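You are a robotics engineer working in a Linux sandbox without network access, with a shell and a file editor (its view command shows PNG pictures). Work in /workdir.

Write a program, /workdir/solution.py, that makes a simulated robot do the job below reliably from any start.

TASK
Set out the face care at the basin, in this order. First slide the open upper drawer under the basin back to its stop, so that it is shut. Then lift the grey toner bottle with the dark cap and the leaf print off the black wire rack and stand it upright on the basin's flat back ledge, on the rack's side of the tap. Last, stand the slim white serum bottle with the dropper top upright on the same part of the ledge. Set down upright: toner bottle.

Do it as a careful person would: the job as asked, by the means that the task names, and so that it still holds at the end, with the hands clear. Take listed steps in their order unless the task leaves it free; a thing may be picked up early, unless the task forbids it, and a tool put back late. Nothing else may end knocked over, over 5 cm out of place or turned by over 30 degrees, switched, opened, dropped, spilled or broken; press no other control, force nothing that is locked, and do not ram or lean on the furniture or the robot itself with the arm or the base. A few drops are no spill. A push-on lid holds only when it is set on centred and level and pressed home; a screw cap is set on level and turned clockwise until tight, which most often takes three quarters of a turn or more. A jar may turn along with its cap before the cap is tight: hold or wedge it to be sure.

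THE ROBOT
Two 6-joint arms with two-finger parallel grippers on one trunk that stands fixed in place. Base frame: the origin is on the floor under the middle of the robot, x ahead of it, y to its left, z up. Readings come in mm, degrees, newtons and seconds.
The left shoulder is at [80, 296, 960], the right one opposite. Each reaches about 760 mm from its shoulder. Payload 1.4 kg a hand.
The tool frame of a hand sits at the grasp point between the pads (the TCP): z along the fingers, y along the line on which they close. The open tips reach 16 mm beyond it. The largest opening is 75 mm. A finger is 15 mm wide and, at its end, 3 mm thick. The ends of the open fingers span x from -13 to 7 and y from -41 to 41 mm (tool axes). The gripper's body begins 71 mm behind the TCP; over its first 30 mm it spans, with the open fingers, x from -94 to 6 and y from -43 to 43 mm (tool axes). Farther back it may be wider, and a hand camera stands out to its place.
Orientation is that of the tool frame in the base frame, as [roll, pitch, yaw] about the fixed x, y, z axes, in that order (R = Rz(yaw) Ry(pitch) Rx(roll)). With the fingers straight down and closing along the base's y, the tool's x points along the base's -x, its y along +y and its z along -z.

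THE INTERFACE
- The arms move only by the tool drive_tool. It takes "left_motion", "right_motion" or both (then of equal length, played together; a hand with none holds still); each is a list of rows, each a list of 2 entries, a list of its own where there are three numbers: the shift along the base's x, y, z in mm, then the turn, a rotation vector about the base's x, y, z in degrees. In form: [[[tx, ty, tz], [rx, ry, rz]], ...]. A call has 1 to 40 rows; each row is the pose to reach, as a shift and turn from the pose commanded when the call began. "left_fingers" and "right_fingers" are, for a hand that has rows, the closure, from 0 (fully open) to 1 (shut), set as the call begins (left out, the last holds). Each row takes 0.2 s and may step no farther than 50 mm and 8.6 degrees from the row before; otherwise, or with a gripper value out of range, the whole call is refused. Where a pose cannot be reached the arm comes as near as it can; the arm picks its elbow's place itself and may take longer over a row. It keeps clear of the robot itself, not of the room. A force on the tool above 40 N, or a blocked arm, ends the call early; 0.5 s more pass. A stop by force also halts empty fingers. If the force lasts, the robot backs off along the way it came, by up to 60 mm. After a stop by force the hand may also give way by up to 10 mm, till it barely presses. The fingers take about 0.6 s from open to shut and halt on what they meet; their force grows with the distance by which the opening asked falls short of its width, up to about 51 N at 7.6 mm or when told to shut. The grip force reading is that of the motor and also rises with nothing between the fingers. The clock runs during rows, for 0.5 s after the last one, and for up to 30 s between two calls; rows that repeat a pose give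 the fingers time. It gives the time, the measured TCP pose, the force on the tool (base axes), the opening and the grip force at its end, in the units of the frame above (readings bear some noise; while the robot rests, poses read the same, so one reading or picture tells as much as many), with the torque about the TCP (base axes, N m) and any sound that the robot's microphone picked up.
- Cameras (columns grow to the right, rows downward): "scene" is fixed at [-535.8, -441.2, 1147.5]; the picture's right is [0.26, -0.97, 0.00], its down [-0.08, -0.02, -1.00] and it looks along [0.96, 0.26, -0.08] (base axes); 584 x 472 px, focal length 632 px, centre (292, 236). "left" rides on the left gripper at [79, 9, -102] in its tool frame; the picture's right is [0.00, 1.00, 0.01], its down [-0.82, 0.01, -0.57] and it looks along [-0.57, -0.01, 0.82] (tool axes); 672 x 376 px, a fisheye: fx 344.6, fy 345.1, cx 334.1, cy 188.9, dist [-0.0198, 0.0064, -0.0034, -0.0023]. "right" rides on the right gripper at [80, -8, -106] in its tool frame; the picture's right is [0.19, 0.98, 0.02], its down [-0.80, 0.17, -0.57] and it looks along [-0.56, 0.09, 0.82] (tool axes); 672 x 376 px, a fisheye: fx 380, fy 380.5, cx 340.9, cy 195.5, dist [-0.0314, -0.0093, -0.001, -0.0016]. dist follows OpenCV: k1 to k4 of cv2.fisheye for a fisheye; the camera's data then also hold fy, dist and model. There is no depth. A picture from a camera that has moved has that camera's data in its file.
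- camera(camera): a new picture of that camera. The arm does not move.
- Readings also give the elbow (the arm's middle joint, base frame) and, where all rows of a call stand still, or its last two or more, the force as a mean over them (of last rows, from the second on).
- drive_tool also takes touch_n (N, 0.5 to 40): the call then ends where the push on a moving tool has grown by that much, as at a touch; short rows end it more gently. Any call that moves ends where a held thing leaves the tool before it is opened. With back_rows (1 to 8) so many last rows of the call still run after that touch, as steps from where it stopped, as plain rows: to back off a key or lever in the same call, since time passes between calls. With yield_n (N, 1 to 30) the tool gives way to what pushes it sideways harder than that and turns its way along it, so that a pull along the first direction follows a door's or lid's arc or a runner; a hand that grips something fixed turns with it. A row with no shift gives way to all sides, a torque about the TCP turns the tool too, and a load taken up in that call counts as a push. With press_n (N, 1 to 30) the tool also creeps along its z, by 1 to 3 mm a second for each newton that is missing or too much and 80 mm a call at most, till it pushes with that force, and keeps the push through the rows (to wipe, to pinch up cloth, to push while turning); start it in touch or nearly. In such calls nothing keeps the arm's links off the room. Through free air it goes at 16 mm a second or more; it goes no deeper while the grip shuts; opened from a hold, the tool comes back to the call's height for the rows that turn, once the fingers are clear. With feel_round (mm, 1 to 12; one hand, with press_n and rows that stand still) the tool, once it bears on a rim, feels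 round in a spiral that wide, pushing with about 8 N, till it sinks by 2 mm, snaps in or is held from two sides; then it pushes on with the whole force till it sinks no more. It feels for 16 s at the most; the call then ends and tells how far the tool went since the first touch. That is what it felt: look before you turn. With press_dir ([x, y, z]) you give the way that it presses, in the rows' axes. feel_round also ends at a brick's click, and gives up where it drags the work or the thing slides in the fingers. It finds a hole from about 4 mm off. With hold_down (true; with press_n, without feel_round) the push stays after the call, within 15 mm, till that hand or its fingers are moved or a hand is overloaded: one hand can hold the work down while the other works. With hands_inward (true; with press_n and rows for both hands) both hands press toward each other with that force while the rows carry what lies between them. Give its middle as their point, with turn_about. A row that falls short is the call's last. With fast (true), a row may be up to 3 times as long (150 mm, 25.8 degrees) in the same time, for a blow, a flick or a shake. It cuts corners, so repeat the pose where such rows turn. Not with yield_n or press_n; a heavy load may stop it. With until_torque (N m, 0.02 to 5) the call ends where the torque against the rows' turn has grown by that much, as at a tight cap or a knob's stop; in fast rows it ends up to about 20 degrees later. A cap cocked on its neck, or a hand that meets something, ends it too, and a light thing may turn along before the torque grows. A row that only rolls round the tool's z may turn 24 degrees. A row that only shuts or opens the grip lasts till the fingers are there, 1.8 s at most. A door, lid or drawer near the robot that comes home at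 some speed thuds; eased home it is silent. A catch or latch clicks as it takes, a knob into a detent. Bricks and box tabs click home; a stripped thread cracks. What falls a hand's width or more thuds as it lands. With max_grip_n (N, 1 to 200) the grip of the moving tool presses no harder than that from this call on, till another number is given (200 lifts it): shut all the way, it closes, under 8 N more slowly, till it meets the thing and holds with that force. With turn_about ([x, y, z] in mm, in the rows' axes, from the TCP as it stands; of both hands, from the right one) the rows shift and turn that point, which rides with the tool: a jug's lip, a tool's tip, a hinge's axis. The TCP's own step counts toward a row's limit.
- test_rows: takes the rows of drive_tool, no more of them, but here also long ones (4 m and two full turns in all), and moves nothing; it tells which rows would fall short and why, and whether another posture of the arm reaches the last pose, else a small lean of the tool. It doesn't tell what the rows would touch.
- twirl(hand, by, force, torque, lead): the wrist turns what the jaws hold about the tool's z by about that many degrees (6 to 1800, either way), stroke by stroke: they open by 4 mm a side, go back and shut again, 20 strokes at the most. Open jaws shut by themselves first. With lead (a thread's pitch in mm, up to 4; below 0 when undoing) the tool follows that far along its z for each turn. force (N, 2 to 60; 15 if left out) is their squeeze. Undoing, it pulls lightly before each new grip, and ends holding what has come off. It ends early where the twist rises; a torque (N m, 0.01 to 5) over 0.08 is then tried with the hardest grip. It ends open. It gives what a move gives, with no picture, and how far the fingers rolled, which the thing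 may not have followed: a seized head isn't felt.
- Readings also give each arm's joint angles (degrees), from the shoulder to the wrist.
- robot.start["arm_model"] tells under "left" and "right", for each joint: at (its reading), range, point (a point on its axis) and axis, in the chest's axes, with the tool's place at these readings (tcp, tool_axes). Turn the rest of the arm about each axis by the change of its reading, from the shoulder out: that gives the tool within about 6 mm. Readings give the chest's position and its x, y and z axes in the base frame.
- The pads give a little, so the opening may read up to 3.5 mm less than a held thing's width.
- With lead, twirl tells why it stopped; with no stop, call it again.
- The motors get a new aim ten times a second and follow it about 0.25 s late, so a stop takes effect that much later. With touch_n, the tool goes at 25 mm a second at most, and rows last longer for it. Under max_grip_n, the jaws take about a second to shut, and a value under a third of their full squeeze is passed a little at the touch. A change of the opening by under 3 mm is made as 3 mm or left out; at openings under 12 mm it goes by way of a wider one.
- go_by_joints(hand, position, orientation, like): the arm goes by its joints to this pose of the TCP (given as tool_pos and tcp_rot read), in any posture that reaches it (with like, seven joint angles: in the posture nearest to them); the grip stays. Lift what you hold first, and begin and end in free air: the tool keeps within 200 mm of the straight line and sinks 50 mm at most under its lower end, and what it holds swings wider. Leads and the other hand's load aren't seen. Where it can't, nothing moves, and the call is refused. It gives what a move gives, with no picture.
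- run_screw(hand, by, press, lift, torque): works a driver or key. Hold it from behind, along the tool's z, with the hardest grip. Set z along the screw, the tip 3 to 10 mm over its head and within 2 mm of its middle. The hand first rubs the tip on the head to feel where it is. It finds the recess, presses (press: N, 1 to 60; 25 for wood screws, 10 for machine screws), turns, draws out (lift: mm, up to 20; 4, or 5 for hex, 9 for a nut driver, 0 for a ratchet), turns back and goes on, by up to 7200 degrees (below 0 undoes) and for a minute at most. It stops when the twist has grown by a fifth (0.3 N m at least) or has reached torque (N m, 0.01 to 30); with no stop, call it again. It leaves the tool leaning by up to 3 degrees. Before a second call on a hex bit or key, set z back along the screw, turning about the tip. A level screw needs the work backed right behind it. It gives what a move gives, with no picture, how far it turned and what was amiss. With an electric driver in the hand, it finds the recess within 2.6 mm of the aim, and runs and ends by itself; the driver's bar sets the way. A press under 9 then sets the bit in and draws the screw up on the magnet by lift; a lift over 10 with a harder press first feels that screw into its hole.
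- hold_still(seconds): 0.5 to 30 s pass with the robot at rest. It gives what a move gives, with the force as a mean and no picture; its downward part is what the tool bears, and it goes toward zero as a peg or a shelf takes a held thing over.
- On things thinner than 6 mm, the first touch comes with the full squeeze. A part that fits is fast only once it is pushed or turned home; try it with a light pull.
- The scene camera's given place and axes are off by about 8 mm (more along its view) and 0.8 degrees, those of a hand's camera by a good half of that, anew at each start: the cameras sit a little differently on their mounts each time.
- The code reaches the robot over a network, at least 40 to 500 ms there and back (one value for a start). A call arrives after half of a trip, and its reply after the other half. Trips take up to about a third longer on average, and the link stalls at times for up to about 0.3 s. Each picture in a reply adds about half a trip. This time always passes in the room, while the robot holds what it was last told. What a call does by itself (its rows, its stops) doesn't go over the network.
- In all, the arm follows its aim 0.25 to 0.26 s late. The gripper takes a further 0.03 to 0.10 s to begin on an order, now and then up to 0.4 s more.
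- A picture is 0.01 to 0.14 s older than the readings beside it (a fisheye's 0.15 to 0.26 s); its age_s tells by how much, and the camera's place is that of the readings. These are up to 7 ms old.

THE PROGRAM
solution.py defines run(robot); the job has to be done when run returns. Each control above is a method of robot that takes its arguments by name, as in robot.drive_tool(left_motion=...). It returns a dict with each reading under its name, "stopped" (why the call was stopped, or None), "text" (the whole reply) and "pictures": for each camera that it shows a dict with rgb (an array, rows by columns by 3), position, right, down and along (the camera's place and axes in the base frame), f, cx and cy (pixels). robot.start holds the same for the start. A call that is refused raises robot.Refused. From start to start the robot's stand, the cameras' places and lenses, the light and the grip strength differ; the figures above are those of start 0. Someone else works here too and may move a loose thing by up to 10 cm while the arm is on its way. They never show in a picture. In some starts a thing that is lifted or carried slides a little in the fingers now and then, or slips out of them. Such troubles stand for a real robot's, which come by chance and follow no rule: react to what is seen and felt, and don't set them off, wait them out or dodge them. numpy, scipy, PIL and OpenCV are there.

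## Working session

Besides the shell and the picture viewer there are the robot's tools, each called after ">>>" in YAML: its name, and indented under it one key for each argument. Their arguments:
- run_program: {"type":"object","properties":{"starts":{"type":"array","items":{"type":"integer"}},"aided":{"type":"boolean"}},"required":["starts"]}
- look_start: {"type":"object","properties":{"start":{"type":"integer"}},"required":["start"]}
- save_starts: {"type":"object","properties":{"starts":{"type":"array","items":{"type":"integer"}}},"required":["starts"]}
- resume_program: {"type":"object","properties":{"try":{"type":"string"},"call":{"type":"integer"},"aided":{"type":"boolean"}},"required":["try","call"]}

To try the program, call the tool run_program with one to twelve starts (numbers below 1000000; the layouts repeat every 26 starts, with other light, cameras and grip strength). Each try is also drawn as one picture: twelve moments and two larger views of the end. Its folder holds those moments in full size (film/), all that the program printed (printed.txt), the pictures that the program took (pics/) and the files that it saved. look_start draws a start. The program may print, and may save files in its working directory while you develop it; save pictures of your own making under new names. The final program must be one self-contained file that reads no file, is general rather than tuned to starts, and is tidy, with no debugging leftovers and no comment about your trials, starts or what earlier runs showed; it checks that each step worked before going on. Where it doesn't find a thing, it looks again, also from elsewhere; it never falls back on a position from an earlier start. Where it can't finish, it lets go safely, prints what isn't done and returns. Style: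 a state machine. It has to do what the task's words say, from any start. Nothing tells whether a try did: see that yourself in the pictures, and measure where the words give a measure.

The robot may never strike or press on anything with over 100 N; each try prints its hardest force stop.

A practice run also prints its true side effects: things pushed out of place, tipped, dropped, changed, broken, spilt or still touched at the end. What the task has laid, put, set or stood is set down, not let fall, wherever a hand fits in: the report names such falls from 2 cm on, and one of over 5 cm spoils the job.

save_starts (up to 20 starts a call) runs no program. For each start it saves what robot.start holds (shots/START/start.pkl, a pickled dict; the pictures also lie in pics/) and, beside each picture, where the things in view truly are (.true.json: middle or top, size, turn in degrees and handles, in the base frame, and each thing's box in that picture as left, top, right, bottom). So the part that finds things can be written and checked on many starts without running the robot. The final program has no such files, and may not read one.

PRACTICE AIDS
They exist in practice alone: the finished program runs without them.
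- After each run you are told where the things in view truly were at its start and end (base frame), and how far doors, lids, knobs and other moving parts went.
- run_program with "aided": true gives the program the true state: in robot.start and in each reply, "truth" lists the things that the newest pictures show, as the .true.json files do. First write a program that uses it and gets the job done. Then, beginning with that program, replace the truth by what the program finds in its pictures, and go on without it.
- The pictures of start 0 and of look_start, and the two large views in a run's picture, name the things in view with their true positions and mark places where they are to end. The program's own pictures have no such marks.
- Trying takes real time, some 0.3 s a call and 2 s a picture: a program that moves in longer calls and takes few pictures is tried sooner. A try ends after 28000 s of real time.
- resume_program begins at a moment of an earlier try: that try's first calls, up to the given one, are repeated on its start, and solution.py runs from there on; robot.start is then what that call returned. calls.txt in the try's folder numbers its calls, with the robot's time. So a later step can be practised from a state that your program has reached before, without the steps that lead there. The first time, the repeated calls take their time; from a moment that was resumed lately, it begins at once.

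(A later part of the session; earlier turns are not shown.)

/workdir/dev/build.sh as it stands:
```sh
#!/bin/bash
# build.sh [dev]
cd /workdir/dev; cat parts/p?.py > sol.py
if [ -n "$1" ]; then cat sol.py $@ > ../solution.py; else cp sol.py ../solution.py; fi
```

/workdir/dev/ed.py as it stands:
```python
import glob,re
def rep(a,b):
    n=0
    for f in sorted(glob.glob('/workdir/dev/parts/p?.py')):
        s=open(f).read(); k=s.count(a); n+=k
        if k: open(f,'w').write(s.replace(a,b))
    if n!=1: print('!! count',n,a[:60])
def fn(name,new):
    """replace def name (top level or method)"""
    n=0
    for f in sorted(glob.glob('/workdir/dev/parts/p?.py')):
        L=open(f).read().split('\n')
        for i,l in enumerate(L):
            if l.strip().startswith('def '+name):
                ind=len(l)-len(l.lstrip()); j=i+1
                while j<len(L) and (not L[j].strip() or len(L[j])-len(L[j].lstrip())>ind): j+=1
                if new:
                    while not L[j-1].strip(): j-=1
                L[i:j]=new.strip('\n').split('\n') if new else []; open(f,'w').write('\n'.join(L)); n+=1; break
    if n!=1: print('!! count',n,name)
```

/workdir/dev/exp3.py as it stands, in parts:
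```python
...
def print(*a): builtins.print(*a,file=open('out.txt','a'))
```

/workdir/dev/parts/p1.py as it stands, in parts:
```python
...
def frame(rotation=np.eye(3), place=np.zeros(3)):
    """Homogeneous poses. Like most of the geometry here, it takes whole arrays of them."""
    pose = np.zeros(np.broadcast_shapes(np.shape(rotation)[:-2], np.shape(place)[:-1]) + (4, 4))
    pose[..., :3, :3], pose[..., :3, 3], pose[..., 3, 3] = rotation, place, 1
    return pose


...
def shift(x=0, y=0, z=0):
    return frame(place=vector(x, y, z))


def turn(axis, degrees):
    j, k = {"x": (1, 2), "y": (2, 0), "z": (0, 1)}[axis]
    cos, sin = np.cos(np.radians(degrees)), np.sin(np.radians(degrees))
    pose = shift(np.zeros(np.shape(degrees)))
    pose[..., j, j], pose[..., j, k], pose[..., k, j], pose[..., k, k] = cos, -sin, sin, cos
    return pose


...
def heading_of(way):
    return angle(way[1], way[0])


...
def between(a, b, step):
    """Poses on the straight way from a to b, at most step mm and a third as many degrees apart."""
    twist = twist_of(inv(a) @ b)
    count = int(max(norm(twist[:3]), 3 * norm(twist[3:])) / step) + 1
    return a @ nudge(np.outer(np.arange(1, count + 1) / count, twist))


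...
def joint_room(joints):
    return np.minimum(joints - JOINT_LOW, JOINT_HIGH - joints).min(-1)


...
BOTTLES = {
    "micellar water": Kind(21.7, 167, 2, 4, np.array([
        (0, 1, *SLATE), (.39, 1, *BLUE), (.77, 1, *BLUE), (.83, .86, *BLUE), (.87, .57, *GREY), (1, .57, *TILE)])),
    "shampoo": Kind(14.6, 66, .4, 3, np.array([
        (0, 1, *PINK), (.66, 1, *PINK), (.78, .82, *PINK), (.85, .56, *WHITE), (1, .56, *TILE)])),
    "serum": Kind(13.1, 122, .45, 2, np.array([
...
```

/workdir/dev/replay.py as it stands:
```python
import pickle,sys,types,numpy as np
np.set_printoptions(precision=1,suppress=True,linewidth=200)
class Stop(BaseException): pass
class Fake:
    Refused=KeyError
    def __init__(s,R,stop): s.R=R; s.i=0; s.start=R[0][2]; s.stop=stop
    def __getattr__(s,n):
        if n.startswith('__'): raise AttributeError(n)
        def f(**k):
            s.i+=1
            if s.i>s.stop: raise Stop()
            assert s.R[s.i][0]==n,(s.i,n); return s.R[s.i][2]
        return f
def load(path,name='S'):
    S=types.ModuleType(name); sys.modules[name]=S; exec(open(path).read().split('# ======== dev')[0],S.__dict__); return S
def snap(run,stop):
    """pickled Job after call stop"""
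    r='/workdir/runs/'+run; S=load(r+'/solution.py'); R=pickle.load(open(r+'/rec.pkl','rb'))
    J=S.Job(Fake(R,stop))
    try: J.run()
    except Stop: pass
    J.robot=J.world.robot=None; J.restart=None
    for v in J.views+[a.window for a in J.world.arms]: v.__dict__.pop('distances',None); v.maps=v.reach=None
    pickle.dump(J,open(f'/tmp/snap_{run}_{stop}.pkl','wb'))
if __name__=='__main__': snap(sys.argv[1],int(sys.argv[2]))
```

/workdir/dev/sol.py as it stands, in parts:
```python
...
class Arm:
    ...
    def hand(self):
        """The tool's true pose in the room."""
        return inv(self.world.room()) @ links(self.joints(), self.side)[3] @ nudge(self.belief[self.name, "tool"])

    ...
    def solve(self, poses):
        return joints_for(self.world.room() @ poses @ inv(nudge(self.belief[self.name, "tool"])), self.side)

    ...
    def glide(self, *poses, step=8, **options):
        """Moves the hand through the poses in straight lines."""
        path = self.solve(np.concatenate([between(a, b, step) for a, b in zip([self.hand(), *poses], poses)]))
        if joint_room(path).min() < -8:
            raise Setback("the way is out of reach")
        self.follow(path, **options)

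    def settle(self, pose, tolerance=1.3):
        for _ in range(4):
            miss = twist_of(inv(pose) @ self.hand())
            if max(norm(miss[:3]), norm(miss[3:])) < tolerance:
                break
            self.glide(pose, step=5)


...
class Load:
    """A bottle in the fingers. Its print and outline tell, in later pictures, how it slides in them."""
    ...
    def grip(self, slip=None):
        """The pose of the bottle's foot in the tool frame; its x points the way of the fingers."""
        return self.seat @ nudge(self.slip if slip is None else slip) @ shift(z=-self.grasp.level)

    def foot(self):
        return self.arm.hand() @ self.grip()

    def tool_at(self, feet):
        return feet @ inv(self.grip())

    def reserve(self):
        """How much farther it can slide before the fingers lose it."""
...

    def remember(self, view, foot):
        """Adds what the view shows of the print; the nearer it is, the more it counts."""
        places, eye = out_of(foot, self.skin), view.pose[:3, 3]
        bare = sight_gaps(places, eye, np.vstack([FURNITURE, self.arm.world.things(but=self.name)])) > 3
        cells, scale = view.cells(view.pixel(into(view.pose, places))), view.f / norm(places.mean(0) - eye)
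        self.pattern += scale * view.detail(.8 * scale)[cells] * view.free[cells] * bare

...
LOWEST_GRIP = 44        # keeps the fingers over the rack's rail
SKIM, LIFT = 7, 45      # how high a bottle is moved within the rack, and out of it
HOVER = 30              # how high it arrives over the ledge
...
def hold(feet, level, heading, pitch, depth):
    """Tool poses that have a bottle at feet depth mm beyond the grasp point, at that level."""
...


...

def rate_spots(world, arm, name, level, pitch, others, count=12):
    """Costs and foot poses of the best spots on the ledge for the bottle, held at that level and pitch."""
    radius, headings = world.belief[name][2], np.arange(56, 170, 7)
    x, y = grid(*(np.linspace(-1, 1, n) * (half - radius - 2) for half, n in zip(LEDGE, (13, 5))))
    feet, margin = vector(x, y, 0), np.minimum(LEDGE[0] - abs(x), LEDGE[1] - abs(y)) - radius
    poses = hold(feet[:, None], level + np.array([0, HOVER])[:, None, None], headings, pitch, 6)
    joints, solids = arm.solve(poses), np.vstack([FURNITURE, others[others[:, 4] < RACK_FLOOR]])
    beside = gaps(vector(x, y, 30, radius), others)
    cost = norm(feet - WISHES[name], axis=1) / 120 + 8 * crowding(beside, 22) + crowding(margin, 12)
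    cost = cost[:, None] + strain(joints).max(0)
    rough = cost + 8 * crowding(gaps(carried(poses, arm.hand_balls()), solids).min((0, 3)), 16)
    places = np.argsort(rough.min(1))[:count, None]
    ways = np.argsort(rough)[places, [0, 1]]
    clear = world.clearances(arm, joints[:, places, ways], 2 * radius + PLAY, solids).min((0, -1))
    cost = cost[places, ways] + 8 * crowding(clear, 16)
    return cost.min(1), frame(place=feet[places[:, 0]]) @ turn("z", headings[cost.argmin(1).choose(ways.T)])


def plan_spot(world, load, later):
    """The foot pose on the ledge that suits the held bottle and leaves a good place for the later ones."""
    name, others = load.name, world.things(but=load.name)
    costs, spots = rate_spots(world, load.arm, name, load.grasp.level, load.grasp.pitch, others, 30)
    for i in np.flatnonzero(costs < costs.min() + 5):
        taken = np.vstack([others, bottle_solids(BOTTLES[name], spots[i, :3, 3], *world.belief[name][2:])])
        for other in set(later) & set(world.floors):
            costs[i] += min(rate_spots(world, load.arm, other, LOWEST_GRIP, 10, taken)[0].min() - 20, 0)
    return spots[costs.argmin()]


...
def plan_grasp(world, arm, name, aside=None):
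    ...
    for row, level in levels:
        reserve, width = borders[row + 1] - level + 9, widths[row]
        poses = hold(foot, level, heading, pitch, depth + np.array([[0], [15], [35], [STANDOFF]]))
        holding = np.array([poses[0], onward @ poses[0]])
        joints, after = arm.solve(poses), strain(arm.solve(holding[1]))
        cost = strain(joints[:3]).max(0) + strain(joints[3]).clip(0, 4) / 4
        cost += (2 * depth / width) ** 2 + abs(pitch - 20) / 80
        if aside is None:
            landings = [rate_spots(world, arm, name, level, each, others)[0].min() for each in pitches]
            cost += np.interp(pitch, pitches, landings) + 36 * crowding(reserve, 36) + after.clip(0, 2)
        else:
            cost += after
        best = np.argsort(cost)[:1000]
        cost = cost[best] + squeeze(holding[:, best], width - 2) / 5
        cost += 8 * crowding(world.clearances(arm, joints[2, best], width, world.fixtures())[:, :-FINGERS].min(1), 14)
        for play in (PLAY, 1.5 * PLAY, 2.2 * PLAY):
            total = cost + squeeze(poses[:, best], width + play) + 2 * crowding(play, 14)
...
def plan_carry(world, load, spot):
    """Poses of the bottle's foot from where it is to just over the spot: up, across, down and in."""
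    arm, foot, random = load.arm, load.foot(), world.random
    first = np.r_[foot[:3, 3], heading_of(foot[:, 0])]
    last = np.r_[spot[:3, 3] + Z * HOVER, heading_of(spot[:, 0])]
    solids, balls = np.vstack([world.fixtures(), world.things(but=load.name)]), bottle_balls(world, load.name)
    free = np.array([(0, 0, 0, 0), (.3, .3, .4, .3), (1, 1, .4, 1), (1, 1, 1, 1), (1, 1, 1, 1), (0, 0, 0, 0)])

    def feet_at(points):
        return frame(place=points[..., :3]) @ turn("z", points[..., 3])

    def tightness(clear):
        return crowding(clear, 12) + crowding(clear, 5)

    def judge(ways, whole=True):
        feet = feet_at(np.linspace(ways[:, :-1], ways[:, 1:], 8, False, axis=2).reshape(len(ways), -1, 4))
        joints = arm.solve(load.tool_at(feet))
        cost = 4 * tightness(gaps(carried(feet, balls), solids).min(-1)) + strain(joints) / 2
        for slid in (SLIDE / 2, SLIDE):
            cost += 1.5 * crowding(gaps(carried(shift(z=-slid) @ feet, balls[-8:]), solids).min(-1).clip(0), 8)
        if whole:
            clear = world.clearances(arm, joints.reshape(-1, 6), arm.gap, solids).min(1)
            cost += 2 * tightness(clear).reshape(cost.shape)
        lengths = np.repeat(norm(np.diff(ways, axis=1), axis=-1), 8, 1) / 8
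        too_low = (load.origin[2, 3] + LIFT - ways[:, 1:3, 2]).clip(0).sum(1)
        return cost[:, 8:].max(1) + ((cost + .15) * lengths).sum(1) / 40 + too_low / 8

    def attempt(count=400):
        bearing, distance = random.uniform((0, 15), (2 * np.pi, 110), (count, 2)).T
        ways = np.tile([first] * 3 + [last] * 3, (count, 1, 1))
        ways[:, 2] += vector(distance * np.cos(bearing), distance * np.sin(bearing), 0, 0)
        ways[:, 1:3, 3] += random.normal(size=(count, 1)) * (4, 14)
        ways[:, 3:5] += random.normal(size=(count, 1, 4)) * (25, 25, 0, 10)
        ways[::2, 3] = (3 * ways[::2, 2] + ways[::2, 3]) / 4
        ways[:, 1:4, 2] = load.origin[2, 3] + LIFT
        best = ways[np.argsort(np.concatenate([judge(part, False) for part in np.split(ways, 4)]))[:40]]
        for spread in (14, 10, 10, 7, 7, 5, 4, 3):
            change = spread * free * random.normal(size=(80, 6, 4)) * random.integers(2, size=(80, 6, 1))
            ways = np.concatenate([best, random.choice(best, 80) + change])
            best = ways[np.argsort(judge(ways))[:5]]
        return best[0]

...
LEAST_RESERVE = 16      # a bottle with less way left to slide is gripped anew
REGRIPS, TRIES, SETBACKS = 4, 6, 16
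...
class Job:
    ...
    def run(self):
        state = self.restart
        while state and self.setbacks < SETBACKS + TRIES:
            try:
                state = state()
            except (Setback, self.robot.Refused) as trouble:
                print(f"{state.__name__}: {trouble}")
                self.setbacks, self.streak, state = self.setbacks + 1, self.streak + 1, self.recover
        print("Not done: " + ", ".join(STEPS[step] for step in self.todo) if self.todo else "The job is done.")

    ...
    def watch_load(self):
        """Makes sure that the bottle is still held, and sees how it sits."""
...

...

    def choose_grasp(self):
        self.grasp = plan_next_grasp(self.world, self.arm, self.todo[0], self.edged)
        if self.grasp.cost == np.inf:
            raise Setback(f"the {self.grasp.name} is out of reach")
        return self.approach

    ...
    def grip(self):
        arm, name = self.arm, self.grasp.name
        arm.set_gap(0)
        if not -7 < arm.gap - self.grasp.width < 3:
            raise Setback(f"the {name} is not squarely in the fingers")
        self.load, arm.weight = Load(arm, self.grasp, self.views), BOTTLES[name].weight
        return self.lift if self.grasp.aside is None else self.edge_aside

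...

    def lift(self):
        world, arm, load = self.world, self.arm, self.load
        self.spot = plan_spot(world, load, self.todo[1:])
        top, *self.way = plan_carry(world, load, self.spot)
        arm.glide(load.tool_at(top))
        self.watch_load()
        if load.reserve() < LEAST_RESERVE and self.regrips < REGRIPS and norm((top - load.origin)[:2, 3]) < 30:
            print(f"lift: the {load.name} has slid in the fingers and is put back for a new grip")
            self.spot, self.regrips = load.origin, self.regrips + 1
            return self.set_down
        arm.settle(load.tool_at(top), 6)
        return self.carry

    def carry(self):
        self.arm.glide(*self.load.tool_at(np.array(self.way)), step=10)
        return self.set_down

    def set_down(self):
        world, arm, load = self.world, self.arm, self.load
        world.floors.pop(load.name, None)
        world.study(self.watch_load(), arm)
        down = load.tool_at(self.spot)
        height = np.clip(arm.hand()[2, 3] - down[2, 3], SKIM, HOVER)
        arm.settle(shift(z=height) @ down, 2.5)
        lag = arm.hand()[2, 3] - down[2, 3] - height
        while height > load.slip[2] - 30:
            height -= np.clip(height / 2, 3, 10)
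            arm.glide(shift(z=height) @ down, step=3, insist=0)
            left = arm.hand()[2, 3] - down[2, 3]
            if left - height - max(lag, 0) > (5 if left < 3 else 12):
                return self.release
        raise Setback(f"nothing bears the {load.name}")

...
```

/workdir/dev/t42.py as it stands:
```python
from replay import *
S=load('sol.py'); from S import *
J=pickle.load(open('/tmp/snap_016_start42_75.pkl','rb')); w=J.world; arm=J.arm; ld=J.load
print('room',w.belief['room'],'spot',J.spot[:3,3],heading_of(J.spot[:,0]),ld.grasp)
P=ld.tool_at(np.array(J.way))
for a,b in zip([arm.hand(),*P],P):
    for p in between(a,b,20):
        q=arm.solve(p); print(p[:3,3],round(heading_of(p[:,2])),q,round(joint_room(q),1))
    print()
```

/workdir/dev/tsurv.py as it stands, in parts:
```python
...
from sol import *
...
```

```bash
cd /workdir/dev && python3 sm.py 016 29 30 40 44 45; python3 sm.py 015 2>&1 | cut -c1-250; cat ttrk5.py
```

```text
== 016_start29
pushF9 
  | g21.3 e-16.8 edge_{ton: 2} T(0.15,0.,0.) s ft[62.8 37. 180. ] set_d{ton: 2} 
  | g36.9 T(0.65,2.5,-2.5) l c-3.4 carry{ton: 3} T(0.61,3.1,-2.8) s-1.6 ft[46. -22.1 1.6] set_d{ton: 3} relea{ton: 2} 
  | g24.0 T(0.86,-0.1,0.2) l-0.5 c-1.6 T(0.96,0.1,0.) s-0.4 ft[-44.7 -29. 0.4]
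== 016_start30
pushF11 
  | g21.2 e0.5 T(0.89,-0.9,1.2) s0.6 ft[64.8 36.8 163.9] set_d{ton: 2} relea{ton: 2} 
  | g36.9 T(0.51,-0.2,-1.2) l0.3 c carry{ton: 2} T(0.87,-3.8,-0.5) s1.2 ft[-40.2 -9.6 1.4] set_d{ton: 2} 
  | g24.3 T(0.99,1.3,-0.1) l c-0.9 T(1.04,1.3,0.2) s2.4 ft[51.9 -15.8 -1.4]
== 016_start40
pushF11 
  | g21.5 e T(0.75,-1.1,1.2) s0.5 ft[65.7 40.9 164. ] set_d{ton: 2} relea{ton: 2} 
  | g37.8 T(0.44,1.6,-2.9) l-2.1 lift{ton: 3} RECOVER T(0.98,1.3,-3.1) T(1.10,1.2,-3.) l-2.5 lift{ton: 4} c-0.6 carry{ton: 2} T(0.83,1.3,-2.6) s-1.9 ft[-50.7 -10.1 2.4] set_d{ton: 3} 
  | g25.8 T(0.92,0.3,-0.2) l-1.1 c-0.7 T(1.00,0.6,-0.3) s-1.5 ft[10.6 -14.1 2.5] set_d{ser: 2}
== 016_start44
pushF14 
  | g22.0 e-4.4 T(1.24,-4.,0.7) s1.2 ft[67.3 41. 164.3] set_d{ton: 2} relea{ton: 2} 
  | g38.0 T(0.60,-0.8,-1.9) l1.1 lift{ton: 2} c-0.8 carry{ton: 3} T(0.91,-1.9,-1.8) s0.7 ft[-49. 1.7 -0.2] set_d{ton: 4} relea{ton: 2} 
  | g25.0 T(0.80,-46.9,0.2) l-42.7 lift{ser: 3} T(0.96,-46.6,0.2) s5.5 ft[161.2 5.5 160. ] set_d{ser: 4} relea{ser: 4} 
  | g25.0 T(0.84,-0.5,-0.1) l-0.1 c-2.9 T(0.96,-3.7,-0.) s2.8 ft[52.2 -14.3 -2.3] set_d{ser: 2}
== 016_start45
pushF10 
  | g22.9 T(0.75,0.4,0.1) ft[145.4 42.6 165.7] 
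  | g14.1 T(0.67,-0.4,0.1) ft[89.1 1.8 163. ] 
  | g37.7 T(0.39,0.,0.) l-2.5 c2.1 T(0.20,0.,0.) s ft[55.8 1.7 -0.9] 
  | g24.1 T(0.94,0.6,0.) l2.5 c T(0.81,0.9,-0.4) s1.1 ft[20.8 -29.2 -1.1]
== 015_start2
pushF9 
  | g22.1 e0.1 T(1.00,0.2,0.) s0.9 ft[65.8 36.6 164.1] 
  | g38.2 T(0.76,0.5,-1.1) l0.5 c-1.6 carry{ton: 2} T(0.93,-1.4,0.) s2.2 ft[-48.6 0.8 -1.2] 
  | g25.9 T(0.93,0.3,-0.2) l0.6 c-0.2 T(1.05,1.2,-0.1) s0.1 ft[51. -12.7 0.9]
Traceback (most recent call last):
  File "/workdir/dev/sm.py", line 5, in <module>
    L=open(r+'/out.txt').read().split('\n'); print('==',r.split('/')[-1]); st=''; o=[]; last=''; tl={}; F=0
      ~~~~^^^^^^^^^^^^^^
FileNotFoundError: [Errno 2] No such file or directory: '/workdir/runs/015_start29/out.txt'
from tsurv import *
SV=list(cases('01[34]*')); L=None
class A:
    def hand(s): return s.h
    def mount(s): return s.m
    def picture(s): s.v.pose=s.h@s.m; return s.v
for c in cases('*','trk'):
    n=c['name']; g=Grasp(*c['grasp']); v0,v=views(c); t=c['true'][n]
    if L is None or not np.allclose(seat,c['seat']):
        sv=[s for s in SV if s['id'].split('#')[0]==c['id'].split('#')[0] and s['call']<c['call'] and s['floor']][-1]
        w=World.__new__(World); w.belief=Belief(); w.random=w.belief.random; w.floors={}
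        for m,(b,f) in c['after'].items(): w.floors[m]=164 if f is None else f; w.belief.assume(m,b,[1]*4)
        a=A(); a.gap=30; a.world=w; a.m=c['mount']; seat=c['seat']; a.v=v0
        a.h=shift(*w.bottle(n)[0])@turn('z',g.heading)@shift(z=g.level)@inv(seat); L=Load(a,g,views(sv)); print('\n',c['id'],n[0],int(g.level),end=' ')
    a.gap=20 if c['id'] in('014.36#5','014.36#6') else 30; a.h=c['hand']; a.v=v; f=L.track(a.picture())
    tz=t[2]+t[4]/2-(c['hand']@L.grip(np.zeros(6))@shift(z=t[4]/2))[2,3]
    print('| %d %d f%.2f x%.0f r%.0f,%.0f'%(round(tz),round(L.slip[2]),f,L.slip[0],L.slip[3],L.slip[4]),end=' ')
```

```bash
cd /workdir/runs && ls -d * | tr '\n' ' '; echo; grep -l "left the fingers\|leaves\|left the tool" */printed.txt */out.txt 2>/dev/null; for d in *_start2; do echo == $d; head -c 600 $d/printed.txt; done; du -sh /workdir/runs; df -h /workdir | tail -1
```

```text
002_start1 004_start0 004_start10 005_start1 005_start24 005_start4 006_start12 006_start16 006_start2 006_start23 006_start7 007_start2 008_start0 008_start1 008_start12 008_start18 008_start2 008_start7 009_start0 010_start0 011_start15 011_start26 011_start3 011_start9 012_start15 012_start16 012_start26 012_start3 013_start15 013_start17 013_start19 013_start2 013_start4 013_start9 014_start28 014_start31 014_start32 014_start34 014_start35 014_start36 014_start37 014_start39 014_start40 014_start45 015_start2 015_start29 015_start30 015_start36 015_start38 015_start40 015_start41 015_start42 015_start43 015_start44 015_start45 015_start46 016_start29 016_start30 016_start40 016_start42 016_start44 016_start45 
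007_start2/printed.txt
013_start2/printed.txt
007_start2/out.txt
013_start2/out.txt
== 006_start2
== 007_start2
carry: the right arm was stopped: stopped in row 18 (right hand): the held thing left the tool; the commanded pose is now the measured one
== 008_start2
== 013_start2
approach: the serum is no longer where it was
carry: the right arm was stopped: stopped in row 12 (right hand): the held thing left the tool; the commanded pose is now the measured one
find_bottles: the toner is not seen standing anywhere
find_bottles: the toner is not seen standing anywhere
find_bottles: the toner is not seen standing anywhere
find_bottles: the toner is not seen standing anywhere
find_bottles: the toner is not seen standing anywhere
find_bottles: the toner is not seen standing anywhere
Not done: standing the toner on the ledge, standing the serum on the ledge
== 015_start2
The job is done.
2.4G	/workdir/runs
/dev/vda        252G  4.6G   77G   6% /
```

```bash
cd /workdir/runs && grep -n -B8 -A6 "left the tool" 013_start2/out.txt | cut -c1-220; grep -n -B6 -A3 "left the tool" 007_start2/out.txt | cut -c1-220; python3 - <<'E'
import pickle
for r in ('013_start2','007_start2'):
    try: R=pickle.load(open(r+'/rec.pkl','rb'))
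    except Exception as e: print(e); continue
    last=None
    for n,k,x in R:
        for t in x.get('truth',[]):
            if 'toner' in t['name'] or 'serum' in t['name']: last=last or {}; last[t['name']]=t
    print(last); print([t for t in R[0][2]['truth'] if t['name']=='basin ledge'])
E
```

```text
130- 76 t169 r 5 [63.2 32.2 211.7 80.1 8.8 0.4] F [6 -6 -2] g 58.90 
131- v27 n 100 jump [0.2 0.2 0. ] se[167.2 1.4 13.7 125.8] to[64.8 41.4 20.8 118.6]
132-grip
133- 78 t172 r 4 [62.7 32.9 212.2 80.3 8.8 0.3] F [4 -5 0] g 38.40 
134-lift
135- 80 t176 r 6 [64.3 31.2 256.1 82.2 9.1 -0.3] F [7 -7 -5] g 38.40 foot [65.9 39.5 207.8] true[0.4 1.2 1.2] 
136- v28 track 0.00 [0. 0. 0. 0. 0. 0.] 1068
137-carry
138: 82 t180 r 37 [-32.7 -0.5 273.2 110.1 6.7 1.2] F [0 0 0] g 0.00 tontilt 90 foot [-36.9 9.1 225.4] true[100.1 17.8 -263.3] stopped in row 12 (right hand): the held thing left the tool; the commanded pose is now the me
139-recover
140- 83 t181 r 1 [-32.7 -0.5 273.2 110.1 6.7 1.2] F [1 0 -1] g 0.00 tontilt 90 
141- 84 t182 r 4 [-32.8 -0.6 273.2 110.1 6.7 1.2] F [2 0 0] g 49.40 tontilt 90 
142- 85 t185 r 11 [-5.9 -74.9 280. 110.2 7. 0.8] F [-6 5 3] g 49.40 tontilt 90 
143-find_bottles
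144- 86 t191 r 24 [166.4 -221.5 231.4 150.6 31.5 -15.6] F [-2 2 3] g 75.00 tontilt 90 
103-   69 t153 r 4 [165.4  -1.4 250.1  71.   17.9   0.4] F [ 2.6 -3.8  0. ] g 16.90  
104-   70 t155 r 8 [165.7  -2.1 278.6  70.6  18.8  -1. ] F [ 5.7 -6.3 -7. ] g 16.30  
105-   71 t156 r 2 [164.1   0.1 278.8  71.   18.4  -0.3] F [-0.8  0.5 -1.4] g 16.30  
106-   72 t157 r 2 [165.2  -0.4 286.6  70.9  17.8   0.9] F [ 6.3 -4.  -6.1] g 16.30  
107-carry
108-   74 t161 r 13 [178.  -99.2 302.7  66.3  17.9   0.7] F [-4.7  2.3  1.9] g 16.30  
109:   75 t165 r 18 [ 56.8 -76.8 281.4  91.   17.4   2. ] F [-3.4  2.3  2.3] g 0.10  stopped in row 18 (right hand): the held thing left the tool; the commanded pose is now the measured one heard: thud
{'face toner bottle': {'name': 'face toner bottle', 'centre': [660.0, -490.0, 868.0], 'size': [41.0, 41.0, 118.0], 'yaw': -37.0, 'tilt': 90, 'foot_top_z': [845.0, 892.0]}, 'face serum bottle': {'name': 'face serum bottle', 'centre': [565.0, -535.0, 1075.0], 'size': [27.0, 27.0, 126.0], 'yaw': -170.0, 'tilt': 0, 'foot_top_z': [1012.0, 1138.0]}}
[{'name': 'basin ledge', 'top': [695.0, -430.0, 847.0], 'size': [160.0, 90.0], 'yaw': -142.0}]
{'face toner bottle': {'name': 'face toner bottle', 'centre': [737.0, -407.0, 906.0], 'size': [41.0, 41.0, 118.0], 'yaw': -149.0, 'tilt': 0, 'foot_top_z': [847.0, 965.0]}, 'face serum bottle': {'name': 'face serum bottle', 'centre': [462.0, -447.0, 711.0], 'size': [27.0, 27.0, 126.0], 'yaw': 1.0, 'tilt': 173, 'foot_top_z': [646.0, 775.0]}}
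[{'name': 'basin ledge', 'top': [695.0, -430.0, 847.0], 'size': [160.0, 90.0], 'yaw': -142.0}]
```

View /workdir/runs/013_start2/film.png

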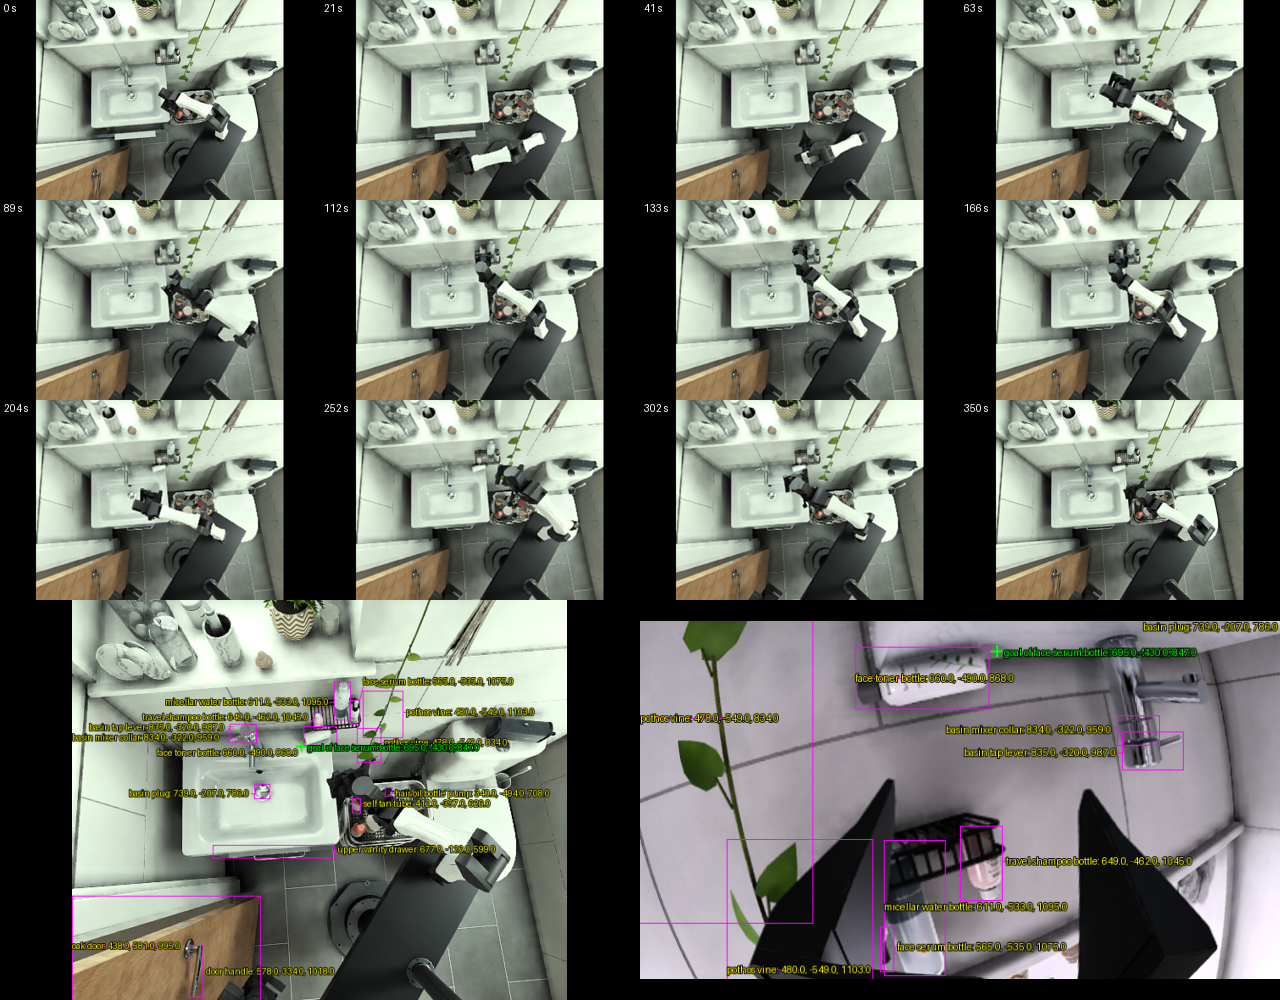

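```bash
cd /workdir/dev && cp -r parts parts016 && cat > e1.py <<'E'
from ed import *
rep('''def rate_spots(world, arm, name, level, pitch, others, count=12):
    """Costs and foot poses of the best spots on the ledge for the bottle, held at that level and pitch."""''',
'''def rate_spots(world, arm, name, holding, others, count=12):
    """Costs and foot poses of the best spots on the ledge; holding is the tool's pose from the bottle's foot."""''')
rep('''    poses = hold(feet[:, None], level + np.array([0, HOVER])[:, None, None], headings, pitch, 6)
''','''    spots = frame(place=feet[:, None]) @ turn("z", headings)
    poses = np.array([spots, shift(z=HOVER) @ spots]) @ holding
''')
rep('''    return cost.min(1), frame(place=feet[places[:, 0]]) @ turn("z", headings[cost.argmin(1).choose(ways.T)])''',
'''    return cost.min(1), spots[places[:, 0], cost.argmin(1).choose(ways.T)]''')
rep('rate_spots(world, load.arm, name, load.grasp.level, load.grasp.pitch, others, 30)','rate_spots(world, load.arm, name, inv(load.grip()), others, 30)')
rep('''            costs[i] += min(rate_spots(world, load.arm, other, LOWEST_GRIP, 10, taken)[0].min() - 20, 0)''',
'''            costs[i] += min(rate_spots(world, load.arm, other, hold(0, LOWEST_GRIP, 0, 10, 6), taken)[0].min() - 20, 0)''')
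rep('rate_spots(world, arm, name, level, each, others)','rate_spots(world, arm, name, hold(0, level, 0, each, 6), others)')
rep('''    free = np.array([(0, 0, 0, 0), (.3''','''    top = min(load.origin[2, 3], foot[2, 3]) + LIFT
    free = np.array([(0, 0, 0, 0), (.3''')
rep('(load.origin[2, 3] + LIFT - ways[:, 1:3, 2])','(top - ways[:, 1:3, 2])')
rep('ways[:, 1:4, 2] = load.origin[2, 3] + LIFT','ways[:, 1:4, 2] = top')
rep('''    def remember(self, view, foot):''','''    def over_origin(self):
        return norm((self.foot() - self.origin)[:3, 3] / (30, 30, 4 * LIFT)) < 1

    def remember(self, view, foot):''')
rep('while state and self.setbacks < SETBACKS + TRIES:','while state and self.streak <= 2 * TRIES:')
rep('''    def choose_grasp(self):
''','''    def choose_grasp(self):
        if self.setbacks >= SETBACKS:
            return None
''')
rep('''        self.load, arm.weight = Load(arm, self.grasp, self.views), BOTTLES[name].weight
''','''        self.load, self.streak, arm.weight = Load(arm, self.grasp, self.views), 0, BOTTLES[name].weight
''')
fn('lift(','''
    def lift(self):
        world, arm, load, slip = self.world, self.arm, self.load, self.load.slip
        self.spot = plan_spot(world, load, self.todo[1:])
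        top, *self.way = plan_carry(world, load, self.spot)
        arm.glide(load.tool_at(top))
        self.watch_load()
        if load.reserve() < LEAST_RESERVE and self.regrips < REGRIPS and load.over_origin():
            print(f"lift: the {load.name} has slid in the fingers and is put back for a new grip")
            self.regrips += 1
            return self.let_go
        if norm(load.slip - slip) > 8:
            return self.lift
        arm.settle(load.tool_at(top), 6)
        return self.carry
''')
rep('''    def set_down(self):''','''    def let_go(self):
        """The bottle goes back where it stood or, if that is far, down till something bears it."""
        self.spot = self.load.origin if self.load.over_origin() else shift(z=-HOVER) @ self.load.foot()
        return self.set_down

    def set_down(self):''')
rep('''            self.watch_load()
            return self.lift if''','''            self.watch_load()
            if self.streak > (2 if self.load.over_origin() else TRIES):
                return self.let_go
            return self.lift if''')
E
python3 e1.py && ./build.sh tail.py && cat >> t42.py <<'E'
print('--- new')
spot=plan_spot(w,ld,['serum']); print(spot[:3,3],heading_of(spot[:,0]))
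P=ld.tool_at(plan_carry(w,ld,spot))
print([round(joint_room(arm.solve(between(a,b,8))).min(),1) for a,b in zip([arm.hand(),*P],P)], P[:,:3,3])
E
python3 t42.py | tail -8
```

```text
--- new
[-38.5 -11.4   0. ] 98.0
[np.float64(10.0), np.float64(12.7), np.float64(20.7), np.float64(28.6), np.float64(6.8)] [[ 67.9  34.7 278.2]
 [ 33.8  33.8 277.1]
 [ 11.2  10.8 280.9]
 [-48.1 -63.5  89.6]
 [-37.9 -15.4  96. ]]
```

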